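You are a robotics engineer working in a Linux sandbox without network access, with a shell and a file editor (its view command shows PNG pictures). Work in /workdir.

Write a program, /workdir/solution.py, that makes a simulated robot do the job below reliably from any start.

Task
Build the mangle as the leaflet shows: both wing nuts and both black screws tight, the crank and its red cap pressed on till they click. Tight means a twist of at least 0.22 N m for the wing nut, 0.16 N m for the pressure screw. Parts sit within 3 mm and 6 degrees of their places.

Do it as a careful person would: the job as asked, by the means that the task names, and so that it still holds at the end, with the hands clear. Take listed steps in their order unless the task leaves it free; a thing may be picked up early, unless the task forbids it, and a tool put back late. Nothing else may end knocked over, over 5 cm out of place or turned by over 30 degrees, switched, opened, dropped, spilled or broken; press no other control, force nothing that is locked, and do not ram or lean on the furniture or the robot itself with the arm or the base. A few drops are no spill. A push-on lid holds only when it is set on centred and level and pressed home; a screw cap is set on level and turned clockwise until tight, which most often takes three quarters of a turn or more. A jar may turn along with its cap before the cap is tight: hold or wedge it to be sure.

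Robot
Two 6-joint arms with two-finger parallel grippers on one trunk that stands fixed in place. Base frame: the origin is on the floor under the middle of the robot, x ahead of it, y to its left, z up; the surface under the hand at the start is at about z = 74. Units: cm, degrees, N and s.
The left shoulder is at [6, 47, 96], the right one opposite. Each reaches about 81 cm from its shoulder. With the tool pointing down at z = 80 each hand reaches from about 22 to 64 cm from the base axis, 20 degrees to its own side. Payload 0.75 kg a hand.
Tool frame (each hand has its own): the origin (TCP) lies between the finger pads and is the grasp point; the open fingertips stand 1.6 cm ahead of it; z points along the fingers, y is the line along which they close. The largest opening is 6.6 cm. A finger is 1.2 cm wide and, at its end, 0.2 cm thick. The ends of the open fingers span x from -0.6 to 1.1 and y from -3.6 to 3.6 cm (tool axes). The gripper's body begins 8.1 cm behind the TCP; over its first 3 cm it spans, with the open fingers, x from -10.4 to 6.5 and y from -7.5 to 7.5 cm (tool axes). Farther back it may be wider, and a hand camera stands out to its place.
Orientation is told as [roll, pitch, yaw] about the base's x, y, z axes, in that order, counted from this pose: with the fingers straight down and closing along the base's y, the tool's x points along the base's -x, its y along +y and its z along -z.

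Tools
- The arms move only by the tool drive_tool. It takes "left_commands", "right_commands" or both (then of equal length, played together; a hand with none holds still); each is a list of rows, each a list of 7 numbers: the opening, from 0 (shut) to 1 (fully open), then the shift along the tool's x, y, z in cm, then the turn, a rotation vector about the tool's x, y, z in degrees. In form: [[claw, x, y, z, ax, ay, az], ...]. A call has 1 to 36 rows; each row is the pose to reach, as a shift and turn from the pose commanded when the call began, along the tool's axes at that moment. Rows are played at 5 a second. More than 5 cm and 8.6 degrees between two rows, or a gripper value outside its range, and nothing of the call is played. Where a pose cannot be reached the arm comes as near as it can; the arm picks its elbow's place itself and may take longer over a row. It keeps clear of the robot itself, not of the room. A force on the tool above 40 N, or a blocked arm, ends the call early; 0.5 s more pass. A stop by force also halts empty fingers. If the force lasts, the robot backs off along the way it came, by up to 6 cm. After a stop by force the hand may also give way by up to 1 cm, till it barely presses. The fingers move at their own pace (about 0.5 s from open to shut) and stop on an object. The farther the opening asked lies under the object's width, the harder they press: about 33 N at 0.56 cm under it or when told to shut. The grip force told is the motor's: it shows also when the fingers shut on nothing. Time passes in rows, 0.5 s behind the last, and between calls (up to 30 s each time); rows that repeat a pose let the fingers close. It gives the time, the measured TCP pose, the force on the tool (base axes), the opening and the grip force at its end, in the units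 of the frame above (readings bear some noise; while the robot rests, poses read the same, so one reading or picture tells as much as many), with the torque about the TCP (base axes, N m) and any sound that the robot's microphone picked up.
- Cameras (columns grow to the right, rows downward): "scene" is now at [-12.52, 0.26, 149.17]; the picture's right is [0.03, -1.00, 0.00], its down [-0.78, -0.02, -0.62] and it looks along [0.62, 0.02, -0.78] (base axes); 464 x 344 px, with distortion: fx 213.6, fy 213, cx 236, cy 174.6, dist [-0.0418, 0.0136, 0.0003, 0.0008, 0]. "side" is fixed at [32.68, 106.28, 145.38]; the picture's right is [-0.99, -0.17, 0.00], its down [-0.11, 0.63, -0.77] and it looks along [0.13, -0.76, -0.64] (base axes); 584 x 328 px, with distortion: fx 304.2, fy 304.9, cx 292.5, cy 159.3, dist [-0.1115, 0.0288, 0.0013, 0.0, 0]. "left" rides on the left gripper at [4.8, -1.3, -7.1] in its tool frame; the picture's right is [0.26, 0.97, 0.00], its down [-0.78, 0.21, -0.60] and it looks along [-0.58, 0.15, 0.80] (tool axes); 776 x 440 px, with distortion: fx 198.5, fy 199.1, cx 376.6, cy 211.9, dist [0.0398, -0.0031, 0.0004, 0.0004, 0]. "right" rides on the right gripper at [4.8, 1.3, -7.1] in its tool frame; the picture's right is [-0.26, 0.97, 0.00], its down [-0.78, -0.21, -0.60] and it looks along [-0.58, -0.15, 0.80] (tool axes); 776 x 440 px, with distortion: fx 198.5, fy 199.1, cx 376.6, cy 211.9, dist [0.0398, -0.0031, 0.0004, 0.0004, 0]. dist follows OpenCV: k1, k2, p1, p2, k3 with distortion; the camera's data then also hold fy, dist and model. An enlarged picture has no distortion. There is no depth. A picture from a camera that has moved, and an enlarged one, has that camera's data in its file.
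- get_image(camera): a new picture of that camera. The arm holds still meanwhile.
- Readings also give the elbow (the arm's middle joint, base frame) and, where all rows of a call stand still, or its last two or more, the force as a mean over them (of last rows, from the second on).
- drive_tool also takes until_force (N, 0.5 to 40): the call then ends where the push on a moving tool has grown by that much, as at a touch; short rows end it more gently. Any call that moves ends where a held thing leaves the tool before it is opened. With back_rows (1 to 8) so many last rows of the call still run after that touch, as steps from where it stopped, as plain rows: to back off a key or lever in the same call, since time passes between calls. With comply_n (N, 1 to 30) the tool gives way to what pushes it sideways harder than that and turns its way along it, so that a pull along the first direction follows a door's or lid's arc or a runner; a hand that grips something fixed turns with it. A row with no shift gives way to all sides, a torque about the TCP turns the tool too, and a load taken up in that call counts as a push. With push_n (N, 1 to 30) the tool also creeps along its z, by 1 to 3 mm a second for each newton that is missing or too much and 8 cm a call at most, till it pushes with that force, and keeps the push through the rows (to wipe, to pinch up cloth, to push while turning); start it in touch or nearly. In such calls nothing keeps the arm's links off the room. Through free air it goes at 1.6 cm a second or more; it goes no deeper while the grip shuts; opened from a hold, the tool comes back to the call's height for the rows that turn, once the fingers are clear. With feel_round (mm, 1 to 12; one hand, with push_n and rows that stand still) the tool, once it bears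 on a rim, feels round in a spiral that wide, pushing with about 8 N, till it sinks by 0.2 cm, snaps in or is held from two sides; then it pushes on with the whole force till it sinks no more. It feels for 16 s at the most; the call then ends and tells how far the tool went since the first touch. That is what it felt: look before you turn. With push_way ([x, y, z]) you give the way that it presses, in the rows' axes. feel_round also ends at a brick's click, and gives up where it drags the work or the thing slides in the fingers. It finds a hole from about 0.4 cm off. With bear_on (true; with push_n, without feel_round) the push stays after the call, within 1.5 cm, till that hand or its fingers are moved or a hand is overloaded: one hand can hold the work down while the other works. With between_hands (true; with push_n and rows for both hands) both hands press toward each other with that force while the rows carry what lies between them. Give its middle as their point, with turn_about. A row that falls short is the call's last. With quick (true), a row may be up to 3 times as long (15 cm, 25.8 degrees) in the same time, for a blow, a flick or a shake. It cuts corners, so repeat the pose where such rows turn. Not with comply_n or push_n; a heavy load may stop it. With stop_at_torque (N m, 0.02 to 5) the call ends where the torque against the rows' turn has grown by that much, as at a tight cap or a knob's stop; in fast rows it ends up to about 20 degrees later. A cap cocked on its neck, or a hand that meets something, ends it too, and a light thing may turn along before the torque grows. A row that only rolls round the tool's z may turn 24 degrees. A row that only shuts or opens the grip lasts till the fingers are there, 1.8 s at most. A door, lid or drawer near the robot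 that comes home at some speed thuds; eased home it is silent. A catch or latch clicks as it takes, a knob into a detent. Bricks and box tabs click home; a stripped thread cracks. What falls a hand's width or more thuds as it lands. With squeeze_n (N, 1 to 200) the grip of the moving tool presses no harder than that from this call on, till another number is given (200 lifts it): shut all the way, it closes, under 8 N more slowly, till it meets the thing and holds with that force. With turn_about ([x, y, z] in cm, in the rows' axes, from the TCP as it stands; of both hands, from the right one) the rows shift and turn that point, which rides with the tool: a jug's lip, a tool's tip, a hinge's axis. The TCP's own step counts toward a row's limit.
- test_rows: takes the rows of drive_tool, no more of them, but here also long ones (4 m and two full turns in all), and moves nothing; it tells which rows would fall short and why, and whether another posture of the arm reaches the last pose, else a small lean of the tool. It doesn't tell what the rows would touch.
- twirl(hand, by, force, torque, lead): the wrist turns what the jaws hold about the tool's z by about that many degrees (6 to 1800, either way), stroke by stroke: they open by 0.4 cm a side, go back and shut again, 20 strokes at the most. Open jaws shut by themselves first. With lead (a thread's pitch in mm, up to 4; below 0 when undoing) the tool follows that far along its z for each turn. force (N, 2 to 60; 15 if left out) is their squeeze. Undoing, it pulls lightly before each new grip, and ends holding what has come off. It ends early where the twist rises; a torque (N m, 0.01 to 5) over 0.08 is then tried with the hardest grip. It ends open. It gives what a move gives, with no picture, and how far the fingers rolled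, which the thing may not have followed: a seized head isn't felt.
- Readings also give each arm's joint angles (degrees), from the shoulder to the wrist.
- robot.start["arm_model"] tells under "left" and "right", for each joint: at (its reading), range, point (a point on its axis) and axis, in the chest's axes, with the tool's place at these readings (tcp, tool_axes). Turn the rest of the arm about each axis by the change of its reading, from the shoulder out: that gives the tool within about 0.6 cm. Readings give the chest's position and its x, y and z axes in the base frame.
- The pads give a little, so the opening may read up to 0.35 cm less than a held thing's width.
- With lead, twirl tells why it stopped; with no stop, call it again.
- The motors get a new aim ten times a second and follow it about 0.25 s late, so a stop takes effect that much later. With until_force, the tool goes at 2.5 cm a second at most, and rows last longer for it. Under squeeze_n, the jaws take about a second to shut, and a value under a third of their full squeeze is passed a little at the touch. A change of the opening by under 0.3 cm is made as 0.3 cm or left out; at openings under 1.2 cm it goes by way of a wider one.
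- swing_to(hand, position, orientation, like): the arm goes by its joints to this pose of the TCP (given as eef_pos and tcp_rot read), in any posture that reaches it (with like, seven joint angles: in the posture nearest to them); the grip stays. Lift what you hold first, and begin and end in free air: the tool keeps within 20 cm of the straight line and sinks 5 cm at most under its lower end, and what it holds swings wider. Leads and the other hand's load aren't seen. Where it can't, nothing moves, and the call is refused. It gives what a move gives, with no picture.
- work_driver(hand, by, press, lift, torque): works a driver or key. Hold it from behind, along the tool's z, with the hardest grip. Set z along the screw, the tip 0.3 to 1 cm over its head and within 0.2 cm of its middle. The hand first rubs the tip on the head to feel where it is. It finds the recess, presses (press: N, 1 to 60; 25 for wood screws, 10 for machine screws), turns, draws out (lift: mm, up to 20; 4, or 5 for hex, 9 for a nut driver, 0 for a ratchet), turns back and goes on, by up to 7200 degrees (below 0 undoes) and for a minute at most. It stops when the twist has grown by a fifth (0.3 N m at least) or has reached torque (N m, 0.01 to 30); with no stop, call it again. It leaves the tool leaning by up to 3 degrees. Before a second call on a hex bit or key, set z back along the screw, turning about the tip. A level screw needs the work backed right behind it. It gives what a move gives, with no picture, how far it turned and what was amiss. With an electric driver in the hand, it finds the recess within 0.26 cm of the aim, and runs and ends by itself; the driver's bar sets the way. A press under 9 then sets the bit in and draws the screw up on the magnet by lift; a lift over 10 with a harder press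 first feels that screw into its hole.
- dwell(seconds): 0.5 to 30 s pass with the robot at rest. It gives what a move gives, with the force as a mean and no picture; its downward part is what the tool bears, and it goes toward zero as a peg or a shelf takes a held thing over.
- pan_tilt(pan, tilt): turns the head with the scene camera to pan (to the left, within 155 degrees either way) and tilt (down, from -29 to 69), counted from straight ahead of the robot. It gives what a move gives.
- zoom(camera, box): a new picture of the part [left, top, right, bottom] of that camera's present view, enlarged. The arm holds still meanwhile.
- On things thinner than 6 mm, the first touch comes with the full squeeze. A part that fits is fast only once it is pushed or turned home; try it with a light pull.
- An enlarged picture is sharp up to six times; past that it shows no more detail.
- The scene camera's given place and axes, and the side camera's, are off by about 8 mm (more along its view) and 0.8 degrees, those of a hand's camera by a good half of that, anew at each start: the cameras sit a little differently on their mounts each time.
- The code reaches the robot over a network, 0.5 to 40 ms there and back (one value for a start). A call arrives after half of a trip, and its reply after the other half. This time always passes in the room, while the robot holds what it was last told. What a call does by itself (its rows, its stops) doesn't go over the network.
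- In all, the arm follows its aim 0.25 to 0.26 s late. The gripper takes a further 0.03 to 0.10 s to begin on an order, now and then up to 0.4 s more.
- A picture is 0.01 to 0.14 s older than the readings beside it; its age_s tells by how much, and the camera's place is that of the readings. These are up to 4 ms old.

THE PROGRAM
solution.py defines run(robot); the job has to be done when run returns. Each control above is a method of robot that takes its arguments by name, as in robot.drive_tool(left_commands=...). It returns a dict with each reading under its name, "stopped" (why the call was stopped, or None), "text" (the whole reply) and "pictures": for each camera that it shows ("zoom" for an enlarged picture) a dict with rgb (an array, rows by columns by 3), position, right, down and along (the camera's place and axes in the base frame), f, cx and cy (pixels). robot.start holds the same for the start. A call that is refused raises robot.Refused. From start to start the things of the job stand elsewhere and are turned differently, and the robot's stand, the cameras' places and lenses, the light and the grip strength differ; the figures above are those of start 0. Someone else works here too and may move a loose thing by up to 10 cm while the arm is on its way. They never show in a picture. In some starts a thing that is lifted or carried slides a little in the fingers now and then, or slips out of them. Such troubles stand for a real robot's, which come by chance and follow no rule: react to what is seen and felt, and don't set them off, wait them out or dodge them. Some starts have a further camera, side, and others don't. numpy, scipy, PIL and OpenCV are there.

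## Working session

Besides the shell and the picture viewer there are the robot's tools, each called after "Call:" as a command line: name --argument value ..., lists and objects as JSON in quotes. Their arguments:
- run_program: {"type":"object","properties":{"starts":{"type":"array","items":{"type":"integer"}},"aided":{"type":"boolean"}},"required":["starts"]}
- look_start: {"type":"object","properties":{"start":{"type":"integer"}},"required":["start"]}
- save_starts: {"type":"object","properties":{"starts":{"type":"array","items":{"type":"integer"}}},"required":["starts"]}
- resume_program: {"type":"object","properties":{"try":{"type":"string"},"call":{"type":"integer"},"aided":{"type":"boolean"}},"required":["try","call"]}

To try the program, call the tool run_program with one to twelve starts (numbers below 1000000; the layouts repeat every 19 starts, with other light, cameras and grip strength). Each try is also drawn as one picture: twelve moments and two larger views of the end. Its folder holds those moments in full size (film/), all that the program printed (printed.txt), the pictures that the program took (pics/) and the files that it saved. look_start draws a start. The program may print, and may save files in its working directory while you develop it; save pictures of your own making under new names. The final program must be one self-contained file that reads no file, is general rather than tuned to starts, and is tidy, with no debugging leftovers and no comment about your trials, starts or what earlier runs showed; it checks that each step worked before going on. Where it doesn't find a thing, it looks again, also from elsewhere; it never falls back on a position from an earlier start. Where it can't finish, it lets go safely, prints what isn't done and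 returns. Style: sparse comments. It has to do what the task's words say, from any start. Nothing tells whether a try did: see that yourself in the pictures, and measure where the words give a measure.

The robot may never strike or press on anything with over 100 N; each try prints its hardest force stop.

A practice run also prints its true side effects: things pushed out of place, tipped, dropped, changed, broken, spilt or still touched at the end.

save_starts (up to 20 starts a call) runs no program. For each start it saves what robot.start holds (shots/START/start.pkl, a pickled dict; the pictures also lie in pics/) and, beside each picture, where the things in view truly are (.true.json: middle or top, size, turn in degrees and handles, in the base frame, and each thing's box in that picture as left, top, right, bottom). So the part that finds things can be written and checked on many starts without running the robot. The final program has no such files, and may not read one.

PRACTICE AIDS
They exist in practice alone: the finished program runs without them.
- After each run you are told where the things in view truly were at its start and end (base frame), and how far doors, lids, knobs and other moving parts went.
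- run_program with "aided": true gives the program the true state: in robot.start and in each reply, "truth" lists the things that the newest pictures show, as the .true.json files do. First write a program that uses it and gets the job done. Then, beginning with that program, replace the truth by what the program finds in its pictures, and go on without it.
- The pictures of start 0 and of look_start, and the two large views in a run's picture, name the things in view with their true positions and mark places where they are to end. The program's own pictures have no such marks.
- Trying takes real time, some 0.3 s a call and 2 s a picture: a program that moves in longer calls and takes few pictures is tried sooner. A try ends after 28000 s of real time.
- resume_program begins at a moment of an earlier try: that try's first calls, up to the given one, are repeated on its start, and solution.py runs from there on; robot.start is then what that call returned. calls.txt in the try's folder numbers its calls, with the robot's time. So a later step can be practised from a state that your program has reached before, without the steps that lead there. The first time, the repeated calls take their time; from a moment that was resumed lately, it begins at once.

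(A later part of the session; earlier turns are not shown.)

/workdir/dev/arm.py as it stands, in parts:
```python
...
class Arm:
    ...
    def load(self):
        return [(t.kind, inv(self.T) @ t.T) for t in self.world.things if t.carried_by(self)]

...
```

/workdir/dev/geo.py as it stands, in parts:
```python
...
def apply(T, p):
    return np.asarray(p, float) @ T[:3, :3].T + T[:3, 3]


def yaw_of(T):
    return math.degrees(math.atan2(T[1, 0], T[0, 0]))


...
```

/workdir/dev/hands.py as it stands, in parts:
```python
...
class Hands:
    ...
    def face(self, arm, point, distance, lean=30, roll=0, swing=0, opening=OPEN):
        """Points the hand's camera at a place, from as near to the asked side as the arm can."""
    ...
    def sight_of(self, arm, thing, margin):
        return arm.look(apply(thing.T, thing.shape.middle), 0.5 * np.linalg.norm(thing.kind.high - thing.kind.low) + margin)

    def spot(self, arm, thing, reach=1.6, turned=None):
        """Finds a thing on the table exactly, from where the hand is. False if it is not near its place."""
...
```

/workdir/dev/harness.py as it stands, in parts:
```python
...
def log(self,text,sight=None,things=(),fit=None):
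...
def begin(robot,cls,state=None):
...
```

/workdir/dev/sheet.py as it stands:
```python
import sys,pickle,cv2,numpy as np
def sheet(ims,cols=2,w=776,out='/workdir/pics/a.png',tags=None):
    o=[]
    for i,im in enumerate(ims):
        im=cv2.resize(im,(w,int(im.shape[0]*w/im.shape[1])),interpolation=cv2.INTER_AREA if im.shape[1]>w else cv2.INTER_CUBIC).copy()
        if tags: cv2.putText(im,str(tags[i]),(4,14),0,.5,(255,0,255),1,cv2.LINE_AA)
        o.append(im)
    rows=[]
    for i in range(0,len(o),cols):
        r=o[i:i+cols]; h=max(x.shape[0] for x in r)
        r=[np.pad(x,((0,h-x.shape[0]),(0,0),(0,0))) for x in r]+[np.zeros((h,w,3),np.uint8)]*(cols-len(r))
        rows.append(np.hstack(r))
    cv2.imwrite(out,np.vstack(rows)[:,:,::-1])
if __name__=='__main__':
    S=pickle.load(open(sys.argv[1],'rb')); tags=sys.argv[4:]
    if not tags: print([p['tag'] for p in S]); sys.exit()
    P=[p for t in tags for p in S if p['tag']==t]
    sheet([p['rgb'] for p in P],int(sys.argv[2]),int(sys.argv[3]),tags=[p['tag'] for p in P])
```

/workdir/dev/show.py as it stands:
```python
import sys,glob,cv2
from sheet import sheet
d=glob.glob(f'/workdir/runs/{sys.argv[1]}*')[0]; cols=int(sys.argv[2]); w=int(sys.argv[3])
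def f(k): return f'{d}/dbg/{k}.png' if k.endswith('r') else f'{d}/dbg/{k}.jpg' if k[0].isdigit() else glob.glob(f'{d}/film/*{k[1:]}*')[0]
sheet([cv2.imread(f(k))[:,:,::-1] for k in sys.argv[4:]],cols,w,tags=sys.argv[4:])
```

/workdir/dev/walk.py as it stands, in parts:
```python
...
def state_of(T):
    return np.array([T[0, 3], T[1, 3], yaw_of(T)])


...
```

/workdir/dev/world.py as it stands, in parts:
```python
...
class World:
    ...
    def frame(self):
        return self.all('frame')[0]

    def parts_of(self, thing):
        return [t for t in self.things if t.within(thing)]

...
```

```bash
cd /workdir/dev; cat geo.py; cat walk.py
```

```text
import math
import time
from contextlib import suppress

import cv2
import numpy as np
from scipy import ndimage, optimize
from scipy.spatial import ConvexHull, cKDTree
from scipy.spatial.transform import Rotation

# ---------------------------------------------------------------- geometry

DOWN = np.diag([-1.0, 1.0, -1.0])
EX, EY, EZ = np.eye(3)


def unit(v):
    v = np.asarray(v, float)
    return v / np.linalg.norm(v)


def wrap(deg, period=360.0):
    return (deg + period / 2) % period - period / 2


def rot(v):
    """Rotation matrix of a rotation vector in degrees."""
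    return cv2.Rodrigues(np.radians(np.asarray(v, float)))[0]


def rotvec(R):
    return np.degrees(Rotation.from_matrix(R[:3, :3]).as_rotvec())


def pose(p=(0, 0, 0), R=None):
    T = np.eye(4)
    T[:3, 3] = p
    if R is not None:
        T[:3, :3] = R
    return T


def shift(x, y, z):
    return pose((x, y, z))


def turn(x, y, z):
    return pose(R=rot((x, y, z)))


def flat(x, y, z, yaw):
    return pose((x, y, z), rot((0, 0, yaw)))


def inv(T):
    return pose(-T[:3, :3].T @ T[:3, 3], T[:3, :3].T)


def apply(T, p):
    return np.asarray(p, float) @ T[:3, :3].T + T[:3, 3]


def yaw_of(T):
    return math.degrees(math.atan2(T[1, 0], T[0, 0]))


def angle(a, b):
    return math.degrees(math.acos(np.clip(np.dot(unit(a), unit(b)), -1, 1)))


def gap(A, B):
    return np.linalg.norm(A[:3, 3] - B[:3, 3]), np.linalg.norm(rotvec(A[:3, :3].T @ B[:3, :3]))


def blend(A, B, s):
    R = A[:3, :3] @ rot(s * rotvec(A[:3, :3].T @ B[:3, :3]))
    return pose(A[:3, 3] + s * (B[:3, 3] - A[:3, 3]), R)


def swivel(a, b):
    """The shortest rotation that takes direction a to direction b."""
    axis = np.cross(unit(a), unit(b))
    n = np.linalg.norm(axis)
    return np.eye(3) if n < 1e-9 else rot(axis / n * angle(a, b))


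def read_pose(reply, side):
    R = Rotation.from_euler('xyz', reply[side + '_tcp_rot'], degrees=True).as_matrix()
    return pose(reply[side + '_eef_pos'], R @ DOWN)


class Chain:
    """Kinematics of one arm, from the arm model in the start readings."""

    def __init__(self, start, side):
        model = start['arm_model'][side]
        used = [0, 1, 3, 4, 5, 6]
        at = np.array(model['at'], float)[used]
        self.limits = np.array(model['range'], float)[used]
        points = np.array(model['point'], float)[used] + start['chest position']
        self.sign = float(np.sign(model['axis'][0][2]))
        self.base = points[1]
        out = rot((0, 0, self.sign * at[0])) @ EX
        upper = points[2] - points[1]
        self.upper = np.linalg.norm(upper)
        self.crook = math.degrees(math.atan2(upper @ out, upper[2])) - at[1]
        self.fore = np.linalg.norm(points[4] - points[2])
        self.hand = np.linalg.norm(np.array(model['tcp']) + start['chest position'] - points[4])
        self.mount = np.array([[0.0, 0, 1], [0, 1, 0], [-1, 0, 0]])
        self.signs = np.array([self.sign, 1, 1, self.sign, 1, self.sign])

    def frames(self, q):
        """Joint points, joint axes and the tool pose."""
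        q = np.asarray(q, float) * self.signs
        R0 = rot((0, 0, q[0]))
        R1 = R0 @ rot((0, q[1] + self.crook, 0))
        elbow = self.base + R1[:, 2] * self.upper
        R2 = R0 @ rot((0, q[1] + q[2] - 90, 0))
        wrist = elbow + R2[:, 0] * self.fore
        R3 = R2 @ rot((q[3], 0, 0))
        R4 = R3 @ rot((0, q[4], 0))
        R5 = R4 @ rot((q[5], 0, 0))
        points = np.array([self.base, self.base, elbow, wrist, wrist, wrist])
        axes = np.array([EZ, R0[:, 1], R0[:, 1], R2[:, 0], R3[:, 1], R4[:, 0]]) * self.signs[:, None]
        return points, axes, pose(wrist + R5[:, 0] * self.hand, R5 @ self.mount)

    def forward(self, q):
        return self.frames(q)[2]

    def jacobian(self, q):
        """Shift (cm) and turn (degrees) of the tool for each degree of each joint."""
        points, axes, T = self.frames(q)
        return np.vstack([np.radians(np.cross(axes, T[:3, 3] - points)).T, axes.T])

    def inverse(self, T, near=None, slack=0.0):
        """Joint angles for a tool pose, or None where it is out of reach."""
        w = T[:3, 3] - T[:3, 2] * self.hand - self.base
        d = np.linalg.norm(w)
        if d > self.upper + self.fore - slack or d < 8:
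            return None
        azimuth = math.degrees(math.atan2(w[1], w[0]))
        bend = math.degrees(math.acos((d * d - self.upper ** 2 - self.fore ** 2) / (2 * self.upper * self.fore)))
        lift = math.degrees(math.acos((d * d + self.upper ** 2 - self.fore ** 2) / (2 * d * self.upper)))
        q1 = math.degrees(math.atan2(math.hypot(w[0], w[1]), w[2])) - lift - self.crook
        q2 = bend + self.crook
        M = (rot((0, 0, azimuth)) @ rot((0, q1 + q2 - 90, 0))).T @ T[:3, :3] @ self.mount.T
        best = None
        for s in (1, -1):
            q4 = s * math.degrees(math.acos(np.clip(M[0, 0], -1, 1)))
            q3 = math.degrees(math.atan2(s * M[1, 0], -s * M[2, 0]))
            q5 = math.degrees(math.atan2(s * M[0, 1], s * M[0, 2]))
            q = np.array([azimuth, q1, q2, q3, q4, q5]) * self.signs
            if near is not None:
                q[3:] = near[3:] + wrap(q[3:] - near[3:])
                if best is None or np.abs(q - near).sum() < np.abs(best - near).sum():
                    best = q
            elif s == 1:
                best = q
        if (best < self.limits[:, 0] + 2 * slack).any() or (best > self.limits[:, 1] - 2 * slack).any():
            return None
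        return best
from hands import *

# ---------------------------------------------------------------- bringing the frame within reach

FRICTION_RADIUS = 14.3
FOOT = np.array([(x, k * 7.7) for x in np.linspace(-12.2, 12.2, 15) for k in (1, -1)]
                + [(k * 12.2, y) for y in np.linspace(-6, 6, 8) for k in (1, -1)])
HORNS = np.array([(-WALL_X, -7.0), (WALL_X, -7.0)])
LEFT_WRISTS = np.array([(k * WALL_X, 0, 45.9) for k in (1, -1)] + [(k * WALL_X, k * STUD_Y, 43.6) for k in (1, -1)]
                       + [(0, 12.0, 30.4)])
RIGHT_WRISTS = np.array([(33.0, 0, 13.4), (39.0, 0, 13.4)])
DRIVE_Z = 6.4


def state_of(T):
    return np.array([T[0, 3], T[1, 3], yaw_of(T)])


def stand(state):
    return flat(state[0], state[1], TABLE, state[2])


def placed(states, points):
    """Points of the frame in the base frame, for many states (x, y, yaw) of it."""
    a = np.radians(states[..., 2:])
    x, y = points[..., 0], points[..., 1]
    return np.stack([states[..., :1] + np.cos(a) * x - np.sin(a) * y, states[..., 1:2] + np.sin(a) * x + np.cos(a) * y], -1)


def towed(states, horns, pulls, steps=6):
    """The states that the frame passes while one of its points is drawn along a line."""
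    path, d = [states], pulls / steps
    for _ in range(steps):
        r = placed(path[-1], horns[:, None])[:, 0] - path[-1][:, :2]
        t = np.c_[-r[:, 1], r[:, 0]]
        spin = (t * d).sum(1, keepdims=True) / (FRICTION_RADIUS ** 2 + (r * r).sum(1, keepdims=True))
        path.append(path[-1] + np.c_[d - spin * t, np.degrees(spin)])
    return np.stack(path[1:], 1)


def reserve(arm, states, wrists):
    """How much reach an arm has left at the worst of some places for its wrist."""
    across = np.linalg.norm(placed(states, wrists) - arm.chain.base[:2], axis=-1)
    return arm.chain.upper + arm.chain.fore - np.hypot(across, TABLE + wrists[:, 2] - arm.chain.base[2]).max(-1)


def shaft_grasp(x, lean=20):
    """The tool's pose, in the frame's axes, with its pads round the drive shaft."""
    return upright(x, 0, DRIVE_Z, 180, 90 - lean) @ shift(-PAD_X, 0, -1.0)


class Walker(Hands):
    def reach_left(self, states):
        return np.minimum(reserve(self.left, states, LEFT_WRISTS), reserve(self.right, states, RIGHT_WRISTS))

    def elbow_room(self, skip=()):
        """A function that gives the frame's clearance in each of its states."""
        cloud = self.world.cloud(self.world.parts_of(self.world.frame) + list(skip))
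        low, high = self.free_map(cloud[cloud[:, 2] < TABLE + 1.7]), self.free_map(cloud)
        return lambda states: np.minimum(low(placed(states, FOOT)).min(-1), high(placed(states, FOOT * (0.92, 0.83))).min(-1))

    def small_things(self):
        return [t for t in self.world.things if t.mark and t.name in HOLDS and t.kind.size < 6]

    def corridor(self, goal):
        """Points on the stretch of table that the frame sweeps on its way."""
        here = state_of(self.world.frame.T)
        inner = np.mgrid[-12.2:12.3:1.22, -7.7:7.8:1.1].reshape(2, -1).T
        points = placed(here + np.linspace(0, 1, 8)[:, None] * (goal - here), inner).reshape(-1, 2)
        return np.c_[points, np.full(len(points), TABLE)]

    def hindrances(self, state, margin=0.0):
        """The small things to be moved before the frame goes here; None if the job could not be done here."""
        frame, F = self.world.frame, stand(state)
        qs = [self.right.solve(F @ shaft_grasp(x)) for x in (13, 19)]
        if any(q is None or abs(q[4]) < 15 for q in qs):
            return None
        kept, swept = frame.mark, cKDTree(self.corridor(state)[:, :2])
        frame.lay(shift(0, margin, 0) @ F)
        rollers = all(self.options(self.left, t, grasps(t.name), first=True)
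                      for t in self.world.things if t.mark and 'roller' in t.name)
        frame.lay(F)
        near = [(swept.query(apply(t.T, t.kind.cloud)[:, :2])[0].min(), t) for t in self.small_things() if rollers]
        found = [t for d, t in near if d < 1.0 or d < 9 and not self.can_shift(t)]
        frame.mark = kept
        return found if rollers and all(self.can_shift(t) for t in found) else None

    def choose_stand(self):
        here, small = state_of(self.world.frame.T), self.small_things()
        states = np.mgrid[28:60:1.0, here[1] - 16:here[1] + 17:1.0, -135:-64:5].reshape(3, -1).T
        states = np.vstack([here, states[self.reach_left(states) > 0.8]])
        reach, room = self.reach_left(states), self.elbow_room(small)(states)
        walls = placed(states, np.array([(WALL_X, y) for y in (-4, 0, 4)]))
        crowd = sum(np.linalg.norm(walls - t.T[:2, 3], axis=2).min(1) < 8.5 for t in small)
        effort = np.linalg.norm((states - here) * (0.6, 1, 0.2), axis=1)
        value = 1.2 * np.minimum(reach, 3) + 0.8 * np.minimum(room, 2.5) - 0.1 * effort - 0.25 * crowd - (effort > 0)
        value[(room < 1.0) | (reach < 0.8)] = -np.inf
        for _ in range(80):
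            state = states[value.argmax()]
            if np.isinf(value.max()):
                break
            found = self.hindrances(state, 0.0 if (state == here).all() else 1.0)
            if found is not None:
                return state, found
            value[np.abs((states - state) * (1, 1, 0.2)).sum(1) < 1.5] = -np.inf
        raise Trouble('no place for the frame within reach')

    def plan_tows(self, goal):
        """First pulls of the best ways to a goal: the bracket to take and the frame's poses on the way."""
        here = state_of(self.world.frame.T)
        clearance = self.elbow_room()
        need = min(clearance(here), clearance(goal), 1.3) - 0.1
        moves = np.array([(k, length * math.cos(a), length * math.sin(a)) for k in (0, 1)
                          for length in (1.5, 3, 5, 7.5, 10, 13) for a in np.arange(24) * np.pi / 12])
        states, firsts, spent, ends = here[None], np.array([-1]), np.zeros(1), {}
        for depth in range(6):
            i, j = (a.ravel() for a in np.mgrid[:len(states), :len(moves)])
            horns = HORNS[moves[j, 0].astype(int)]
            paths = towed(states[i], horns, moves[j, 1:])
            off = np.linalg.norm((paths[:, -1] - goal) * (1, 1, 0.25), axis=1)
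            cost = spent[i] + 0.9 + 0.03 * np.linalg.norm(moves[j, 1:], axis=1)
            k = np.argsort(off + cost)[:6000]
            wrists = placed(paths[k], (horns[k] - (0, 17))[:, None, None])[:, :, 0] - self.left.chain.base[:2]
            room = clearance(paths[k]).min(1)
            keep = (room >= need) & (np.linalg.norm(wrists, axis=2).max(1) < 59)
            k, room = k[keep], room[keep]
            if not len(k):
                break
            cost[k] += 0.5 * np.maximum(2.5 - room, 0)
            first = np.where(firsts[i] < 0, j, firsts[i])
            for n in k[:600]:
                ends[first[n]] = min(ends.get(first[n], 1e9), 2 * off[n] + cost[n])
            k = k[np.sort(np.unique(np.round(paths[k, -1] * (0.8, 0.8, 0.3)), axis=0, return_index=True)[1])][:120]
            states, firsts, spent = paths[k, -1], first[k], cost[k]
        for j in sorted(ends, key=ends.get):
            horn = HORNS[int(moves[j, 0])]
            yield horn, [stand(s) for s in towed(here[None], horn[None], moves[j, None, 1:])[0]]

    def horn_grasp(self, horn, path):
        frame, arm = self.world.frame, self.left
        cloud = self.world.cloud(self.world.parts_of(frame))
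        own = apply(frame.T, frame.kind.cloud)
        best = (-1e9, None)
        for yaw, lean in [(90, lean) for lean in (45, 55, 65)] + [(-90, -lean) for lean in (35, 45, 55, 65)]:
            G = upright(*horn, 6.4, yaw, lean) @ shift(-PAD_X, 0, -0.4)
            values = [self.rate(arm, frame.T @ G, np.vstack([cloud, own]), 3.6)]
            values += [self.rate(arm, F @ G, cloud, 3.6) for F in (path[len(path) // 2], path[-1])]
            lead = pose(3 * unit(((path[-1] - frame.T) @ G)[:3, 3])) @ path[-1] @ G
            values.append(None if arm.room(lead, DECK, 0)[0] < 0 or arm.spare(lead) < 0.3 else 99)
            if None not in values and min(values) + abs(lean) / 20 > best[0]:
                best = (min(values) + abs(lean) / 20, G)
        return best[1]

    def tow(self, G, path):
        """Draws the frame over the table by one of its brackets, taking some of its weight."""
        frame, arm = self.world.frame, self.left
        self.use(arm)
        planned = frame.T
        arm.travel(backed(frame.T @ G, 6), 3.6)
        self.locate(arm)
        if gap(planned, frame.T)[0] > 1.5:
            return
        path = [frame.T @ inv(planned) @ F for F in path]
        arm.line(frame.T @ G)
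        arm.settle(frame.T @ G, 0.15, tries=2)
        arm.grip(0, 60)
        self.log(f'tow grip {arm.opening} to {state_of(path[-1])}')  #DBG
        if 0.9 < arm.opening < 1.8:
            end = raised(path[-1] @ G, 0.4)
            with suppress(Bump):
                arm.trace([raised(F @ G, 0.9) for F in [frame.T] + path], False)
                for _ in range(3):
                    short = (end - arm.T)[:3, 3]
                    self.log(f'towed {short} f {arm.force} {arm.opening}')  #DBG
                    if np.linalg.norm(short) < 0.6 or np.linalg.norm(arm.force) > 28:
                        break
                    arm.send([pose(short * s * min(1.1, 2.0 / np.linalg.norm(short))) @ arm.command for s in (0.5, 1)])
            arm.relax()
            arm.line(raised(arm.T, (frame.T @ G - arm.T)[2, 3]), learn=False)
            self.log(f'relaxed {(end - arm.T)[:3, 3]} f {arm.force} {arm.opening}')  #DBG
            reached = min([frame.T] + path, key=lambda F: gap(F @ G, arm.T)[0])
            frame.lay(pose((arm.T - reached @ G)[:3, 3] * (1, 1, 0)) @ reached)
        arm.grip(3.6)
        arm.line(backed(arm.T, 6))
        guess = frame.T  #DBG
        horn = shift(*G[:3, 3])
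        self.locate(arm, [frame.T @ horn @ turn(0, 0, a) @ inv(horn) for a in (-12, -8, -4, 4, 8, 12)])
        self.log(f'frame {state_of(frame.T)} off the guess {untwist(inv(guess) @ frame.T)[[0, 1, 5]]}')  #DBG

    def park(self, thing, goal):
        """Moves a thing to the left, out of the way of the frame and of the hands that will work on it."""
        around = apply(stand(goal), np.mgrid[-19:26:1.0, -17:14:1.0, :1].reshape(3, -1).T)
        avoid = np.vstack([self.corridor(goal), around])
        self.shift_thing(thing, lambda: self.free_places(thing, avoid, 0.06),
                         lambda place: self.options(self.left, thing, grasps(thing.name), place, True))

    def walk_frame(self):
        """Walks the frame, bracket by bracket, to where the hands can work on all of it."""
        frame, goal = self.world.frame, None
        for count in range(16):
            here = state_of(frame.T)
            if count % 4 == 0:
                goal, hindrances = self.choose_stand()
                for thing in hindrances:
                    self.park(thing, goal)
            enough = min(2.0, self.reach_left(goal) - 0.6) if count < 8 else 0.6
            self.log(f'walk {here} reach {self.reach_left(here):.1f} goal {goal} {self.reach_left(goal):.1f}')  #DBG
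            if self.reach_left(here) > max(enough, 0.6) and self.hindrances(here) == []:
                return
            tows = ((self.horn_grasp(horn, path), path) for horn, path in self.plan_tows(goal))
            G, path = next((tow for tow in tows if tow[0] is not None), (None, None))
            if G is None:
                break
            try:
                self.tow(G, path)
            except Bump:
                self.back_off()
            except Lost:
                self.recover(frame)
        raise Trouble('the frame could not be brought within reach')
```

```bash
cd /workdir; ls; ls runs | tail -8; ls shots | head -30; ls start0/pics
```

```text
dev
pics
runs
shots
solution.py
start0
033_start0
034_start0
035_start0
036_start0
037_start0
038_start0
039_start0
040_start0
0
1
10
11
12
13
14
15
16
17
18
2
3
4
5
6
7
8
9
000_left.json
000_left.png
000_right.json
000_right.png
000_scene.json
000_scene.png
000_side.json
000_side.png
```

```bash
cd /workdir; ls pics | head -50; python - <<'E'
import json,glob
seen={}
for f in glob.glob('shots/*/pics/*.true.json'):
    d=json.load(open(f))
    items=d if isinstance(d,list) else d.get('things',d)
    for t in items:
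        seen.setdefault(t['name'],t)
for k,v in seen.items(): print(k,{a:b for a,b in v.items() if a not in('name','box')})
E
```

```text
a.png
b.png
l1.png
l2.png
l3.png
lay.png
mos.png
mos_s.png
mangle frame {'centre': [47.1, 16.1, 83.8], 'size': [24.4, 17.2, 19.6], 'yaw': -86.0, 'tilt': 0, 'foot_top_z': [74.0, 93.6]}
drip pan {'centre': [54.2, -18.2, 75.0], 'size': [17.0, 10.0, 2.0], 'yaw': -91.0, 'tilt': 0, 'foot_top_z': [74.0, 76.0]}
drive roller {'centre': [45.2, 35.1, 76.8], 'size': [4.0, 4.0, 27.7], 'yaw': -90.0, 'tilt': 90, 'foot_top_z': [74.6, 78.9]}
pressure roller {'centre': [43.8, 42.7, 76.8], 'size': [4.0, 4.0, 24.8], 'yaw': -90.0, 'tilt': 90, 'foot_top_z': [74.6, 78.9]}
top bar {'centre': [28.8, 18.6, 75.3], 'size': [23.6, 9.2, 2.6], 'yaw': -90.0, 'tilt': 0, 'foot_top_z': [74.0, 76.6]}
brass bearing {'centre': [28.5, -1.1, 75.1], 'size': [2.4, 3.8, 2.2], 'yaw': -116.0, 'tilt': 0, 'foot_top_z': [74.0, 76.2]}
sliding bearing {'centre': [35.3, -3.8, 75.7], 'size': [2.4, 3.8, 3.4], 'yaw': -97.0, 'tilt': 0, 'foot_top_z': [74.0, 77.4]}
coil spring {'centre': [33.9, -17.3, 75.4], 'size': [2.0, 1.9, 2.8], 'yaw': -64.0, 'tilt': 0, 'foot_top_z': [74.0, 76.8]}
spring button {'centre': [24.4, -17.7, 74.7], 'size': [2.2, 2.2, 1.5], 'yaw': -75.0, 'tilt': 0, 'foot_top_z': [74.0, 75.5]}
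feed board {'centre': [48.0, 51.3, 74.5], 'size': [23.6, 5.8, 1.0], 'yaw': -2.0, 'tilt': 0, 'foot_top_z': [74.0, 75.0]}
wing nut {'centre': [40.1, 0.6, 75.0], 'size': [3.4, 1.6, 2.0], 'yaw': -9.0, 'tilt': 0, 'foot_top_z': [74.0, 76.0]}
```

View /workdir/pics/l3.png

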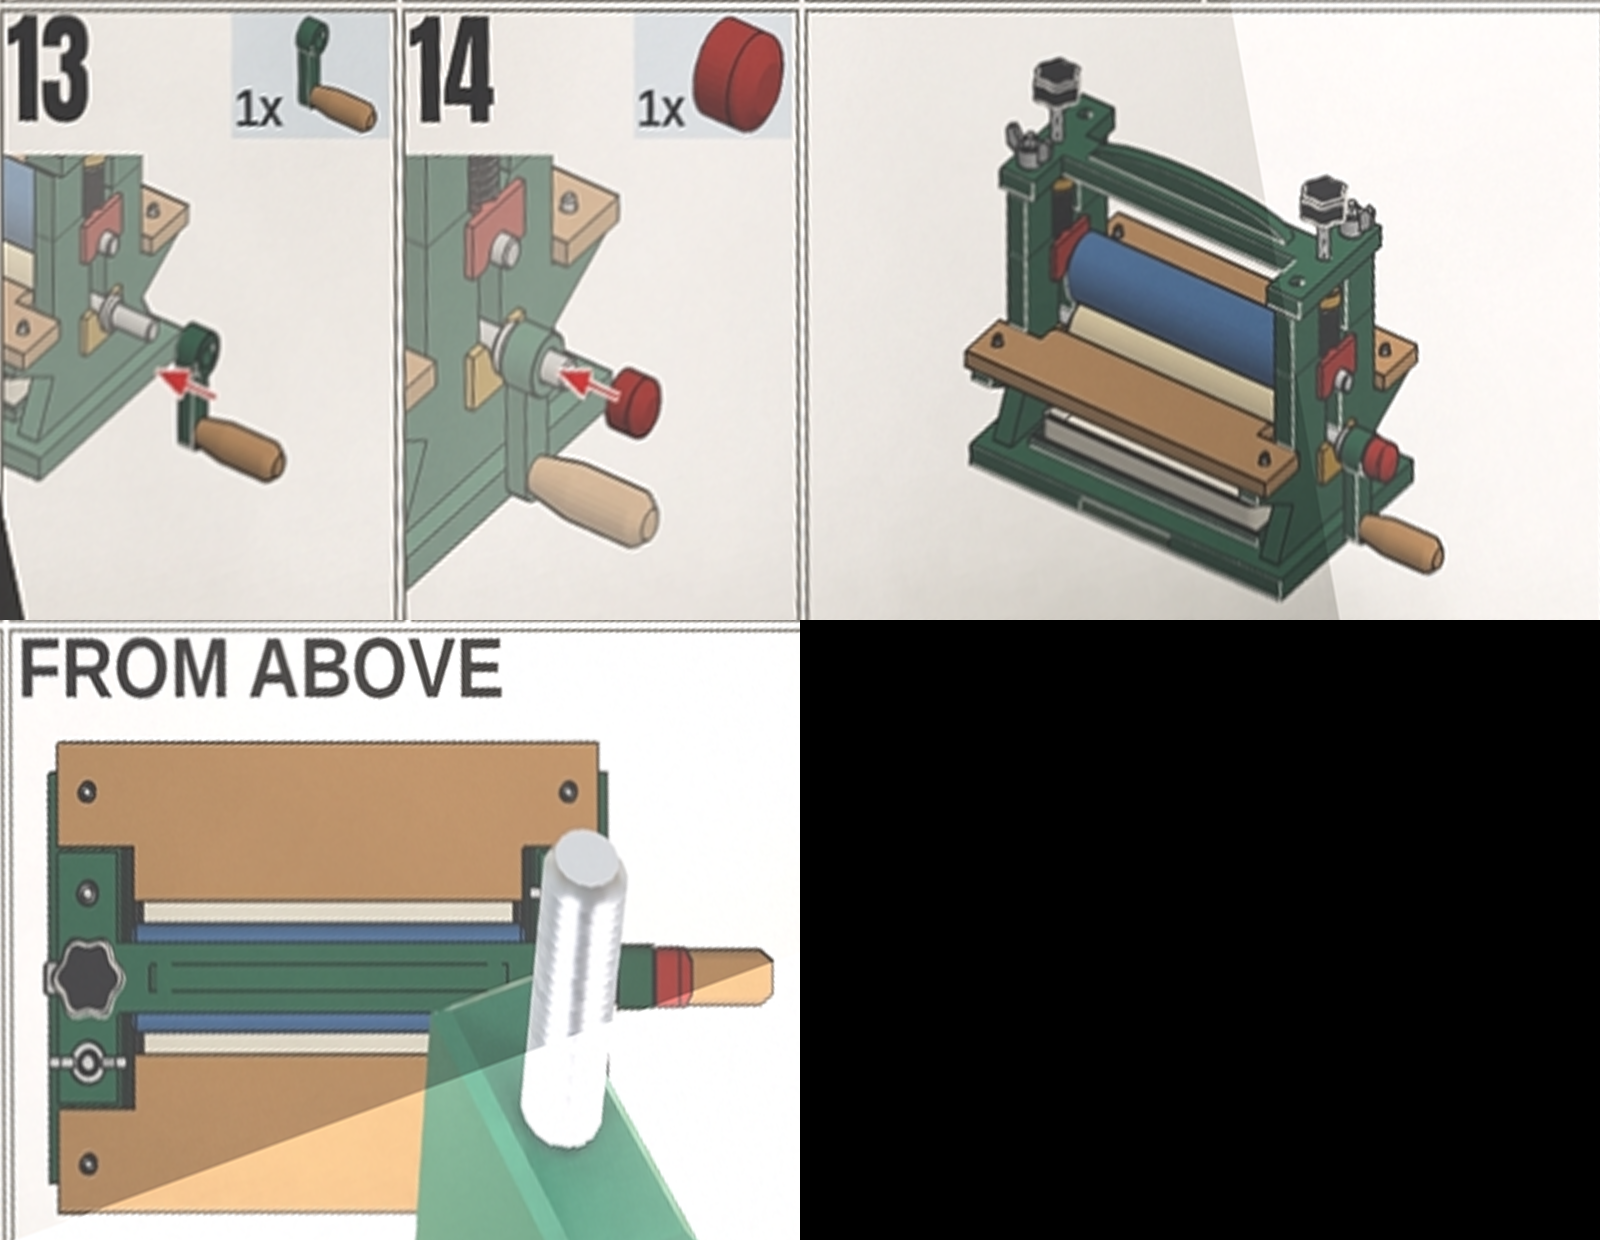

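```bash
cd /workdir/dev; cat > ../solution.py <<'E'
import sys; sys.path.insert(0,'/workdir/dev')
from job import *
import harness
@harness.guard
def run(robot):
    J=harness.begin(robot,Job,'/workdir/runs/040_start0/state_put_nuts.pkl')
    for t in J.world.things: J.log(f'{t.name} {t.T[:3,3]} {yaw_of(t.T):.0f}')
    J.log(f'{state_of(J.world.frame.T)}')
    for name in ('block','crank','cap'):
        t=J.world.all(name)[0]
        for roll in (0,70):
            J.face(J.right,apply(t.T,t.shape.middle),14,45,roll)
            ok=J.spot(J.right,t)
            s=J.sight_of(J.right,t,2.5)
            J.log(f'{name} {ok}',s,J.world.parts_of(t))
            r=J.robot.get_image(camera='right')
            for x in r['truth']:
                if any(k in x['name'] for k in ('screw','crank','cap','block','stand','hold')): J.log(str({a:b for a,b in x.items() if a!='box'}))
E
```

```text
(no output)
```

Call:
resume_program --try "040_start0" --call 688 --aided true

```text
start 0: the program ran to its end; ended at 987 s after 26 calls; force stops 0; side effects: none; picture: runs/041_start0/film.png
truly, at the start (base frame, cm): mangle frame middle [55.0, 18.3, 83.8], turned -76.0 degrees; drip pan middle [63.8, -14.0, 75.0], turned -63.0 degrees; drive roller middle [44.7, 38.4, 76.8], turned -92.0 degrees; pressure roller middle [43.5, 46.1, 76.8], turned -92.0 degrees; top bar middle [35.6, 16.8, 75.3], turned -96.0 degrees; brass bearing middle [32.2, 0.1, 75.1], turned -85.0 degrees; sliding bearing middle [40.4, 1.4, 75.7], turned -98.0 degrees; coil spring middle [39.9, -11.9, 75.4], turned -96.0 degrees; spring button middle [34.6, -12.5, 74.7], turned -92.0 degrees; feed board middle [62.6, 56.1, 74.5], turned 6.0 degrees; brass bearing middle [31.9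, -5.5, 75.1], turned -104.0 degrees; sliding bearing middle [38.6, -5.5, 75.7], turned -114.0 degrees; coil spring middle [36.9, -17.0, 75.4], turned -90.0 degrees; spring button middle [44.0, -24.0, 74.7], turned -64.0 degrees; feed board middle [48.4, 67.7, 74.5], turned -2.0 degrees; wing nut middle [46.4, -0.5, 75.0], turned -2.0 degrees
truly, at the end (base frame, cm): mangle frame middle [38.5, 20.8, 83.8], turned -90.0 degrees; drip pan middle [38.6, 20.7, 76.6], turned -90.0 degrees; drive roller middle [38.5, 19.3, 80.4], turned 180.0 degrees; pressure roller middle [38.6, 20.6, 84.3], turned 180.0 degrees; top bar middle [38.5, 20.8, 91.9], turned -90.0 degrees; brass bearing middle [38.5, 31.4, 79.7], turned -90.0 degrees; sliding bearing middle [38.7, 31.3, 85.6], turned -91.0 degrees; coil spring middle [38.6, 31.3, 87.5], turned 3.0 degrees; spring button middle [38.7, 31.3, 89.0], turned -32.0 degrees; feed board middle [62.6, 56.1, 74.5], turned 6.0 degrees; sliding bearing middle [38.5, 10.3, 85.6], turned -90.0 degrees; feed board middle [48.4, 67.7, 74.5], turned -2.0 degrees; pressure screw middle [45.2, -12.1, 77.6], turned -75.0 degrees; wing nut middle [41.6, 10.3, 92.8], turned 17.0 degrees; pressure screw middle [46.8, -18.1, 77.6], turned -75.0 degrees; mangle crank middle [35.2, -22.4, 77.4], turned -9.0 degrees
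real 31
```

```bash
cd /workdir/dev; cat ../runs/041*/log.txt | cut -c1-260; python show.py 041 3 520 1 2r 4 6r 8r 10r
```

```text
[688 953s] frame [38.56 20.9  74.  ] -90
[688 953s] top bar [38.56 20.9  90.6 ] 90
[688 953s] blue roller [38.56 20.9  84.4 ] -90
[688 953s] pan [38.56 20.9  75.6 ] 90
[688 953s] drive roller [38.56 20.83 80.4 ] -90
[688 953s] rack [44.83 44.21 74.  ] -1
[688 953s] board [62.9 55.1 74. ] 6
[688 953s] board [48.51 66.83 74.  ] -2
[688 953s] block [ 46.18 -15.    74.  ] 105
[688 953s] screw [ 45.38 -12.06  75.  ] 105
[688 953s] screw [ 46.97 -17.95  75.  ] 105
[688 953s] crank [ 33.13 -22.04  74.  ] -9
[688 953s] red bearing [38.64 31.4  84.04] 90
[688 953s] red bearing [38.49 10.41 84.04] 90
[688 953s] cap [53.12  0.56 74.  ] -1
[688 953s] brass bearing [38.64 31.4  78.6 ] 90
[688 953s] brass bearing [38.49 10.41 78.6 ] 90
[688 953s] button [38.49 10.41 88.38] 100
[688 953s] button [38.64 31.4  88.38] 60
[688 953s] spring [38.49 10.41 86.24] 60
[688 953s] spring [38.64 31.4  86.24] 100
[688 953s] wing nut [41.59 10.38 91.75] -17
[688 953s] wing nut [35.54 31.43 91.75] -161
[688 953s] [ 38.56  20.9  -90.43]
[692 964s] spot block 0.80 edges 0.73 <1>
[693 964s] block True <2>
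[694 964s] {'name': 'pressure screw', 'centre': [45.2, -12.1, 77.6], 'size': [3.2, 3.2, 6.0], 'yaw': -75.0, 'tilt': 0, 'foot_top_z': [74.6, 80.6]}
[696 967s] spot block 0.80 edges 0.73 <3>
[697 967s] block True <4>
[698 967s] {'name': 'pressure screw', 'centre': [45.2, -12.1, 77.6], 'size': [3.2, 3.2, 6.0], 'yaw': -75.0, 'tilt': 0, 'foot_top_z': [74.6, 80.6]}
[698 967s] {'name': 'pressure screw', 'centre': [46.8, -18.1, 77.6], 'size': [3.2, 3.2, 6.0], 'yaw': -75.0, 'tilt': 0, 'foot_top_z': [74.6, 80.6]}
[698 967s] {'name': 'mangle crank', 'centre': [35.2, -22.4, 77.4], 'size': [7.0, 2.4, 6.8], 'yaw': -9.0, 'tilt': 0, 'foot_top_z': [74.0, 80.8]}
[700 971s] spot crank 0.70 edges 0.66 <5>
[701 971s] crank True <6>
[702 971s] {'name': 'pressure screw', 'centre': [45.2, -12.1, 77.6], 'size': [3.2, 3.2, 6.0], 'yaw': -75.0, 'tilt': 0, 'foot_top_z': [74.6, 80.6]}
[702 971s] {'name': 'pressure screw', 'centre': [46.8, -18.1, 77.6], 'size': [3.2, 3.2, 6.0], 'yaw': -75.0, 'tilt': 0, 'foot_top_z': [74.6, 80.6]}
[704 977s] spot crank 0.64 edges 0.59 <7>
[705 977s] crank True <8>
[706 977s] {'name': 'pressure screw', 'centre': [45.2, -12.1, 77.6], 'size': [3.2, 3.2, 6.0], 'yaw': -75.0, 'tilt': 0, 'foot_top_z': [74.6, 80.6]}
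[706 977s] {'name': 'pressure screw', 'centre': [46.8, -18.1, 77.6], 'size': [3.2, 3.2, 6.0], 'yaw': -75.0, 'tilt': 0, 'foot_top_z': [74.6, 80.6]}
[706 977s] {'name': 'mangle crank', 'centre': [35.2, -22.4, 77.4], 'size': [7.0, 2.4, 6.8], 'yaw': -9.0, 'tilt': 0, 'foot_top_z': [74.0, 80.8]}
[708 983s] spot cap 0.87 edges 0.80 <9>
[709 983s] cap True <10>
[710 983s] {'name': 'pressure screw', 'centre': [45.2, -12.1, 77.6], 'size': [3.2, 3.2, 6.0], 'yaw': -75.0, 'tilt': 0, 'foot_top_z': [74.6, 80.6]}
[712 986s] spot cap 0.81 edges 0.71 <11>
[713 986s] cap True <12>
[714 986s] {'name': 'pressure screw', 'centre': [45.2, -12.1, 77.6], 'size': [3.2, 3.2, 6.0], 'yaw': -75.0, 'tilt': 0, 'foot_top_z': [74.6, 80.6]}
[714 986s] {'name': 'pressure screw', 'centre': [46.8, -18.1, 77.6], 'size': [3.2, 3.2, 6.0], 'yaw': -75.0, 'tilt': 0, 'foot_top_z': [74.6, 80.6]}
[714 986s] {'name': 'mangle crank', 'centre': [35.2, -22.4, 77.4], 'size': [7.0, 2.4, 6.8], 'yaw': -9.0, 'tilt': 0, 'foot_top_z': [74.0, 80.8]}
```

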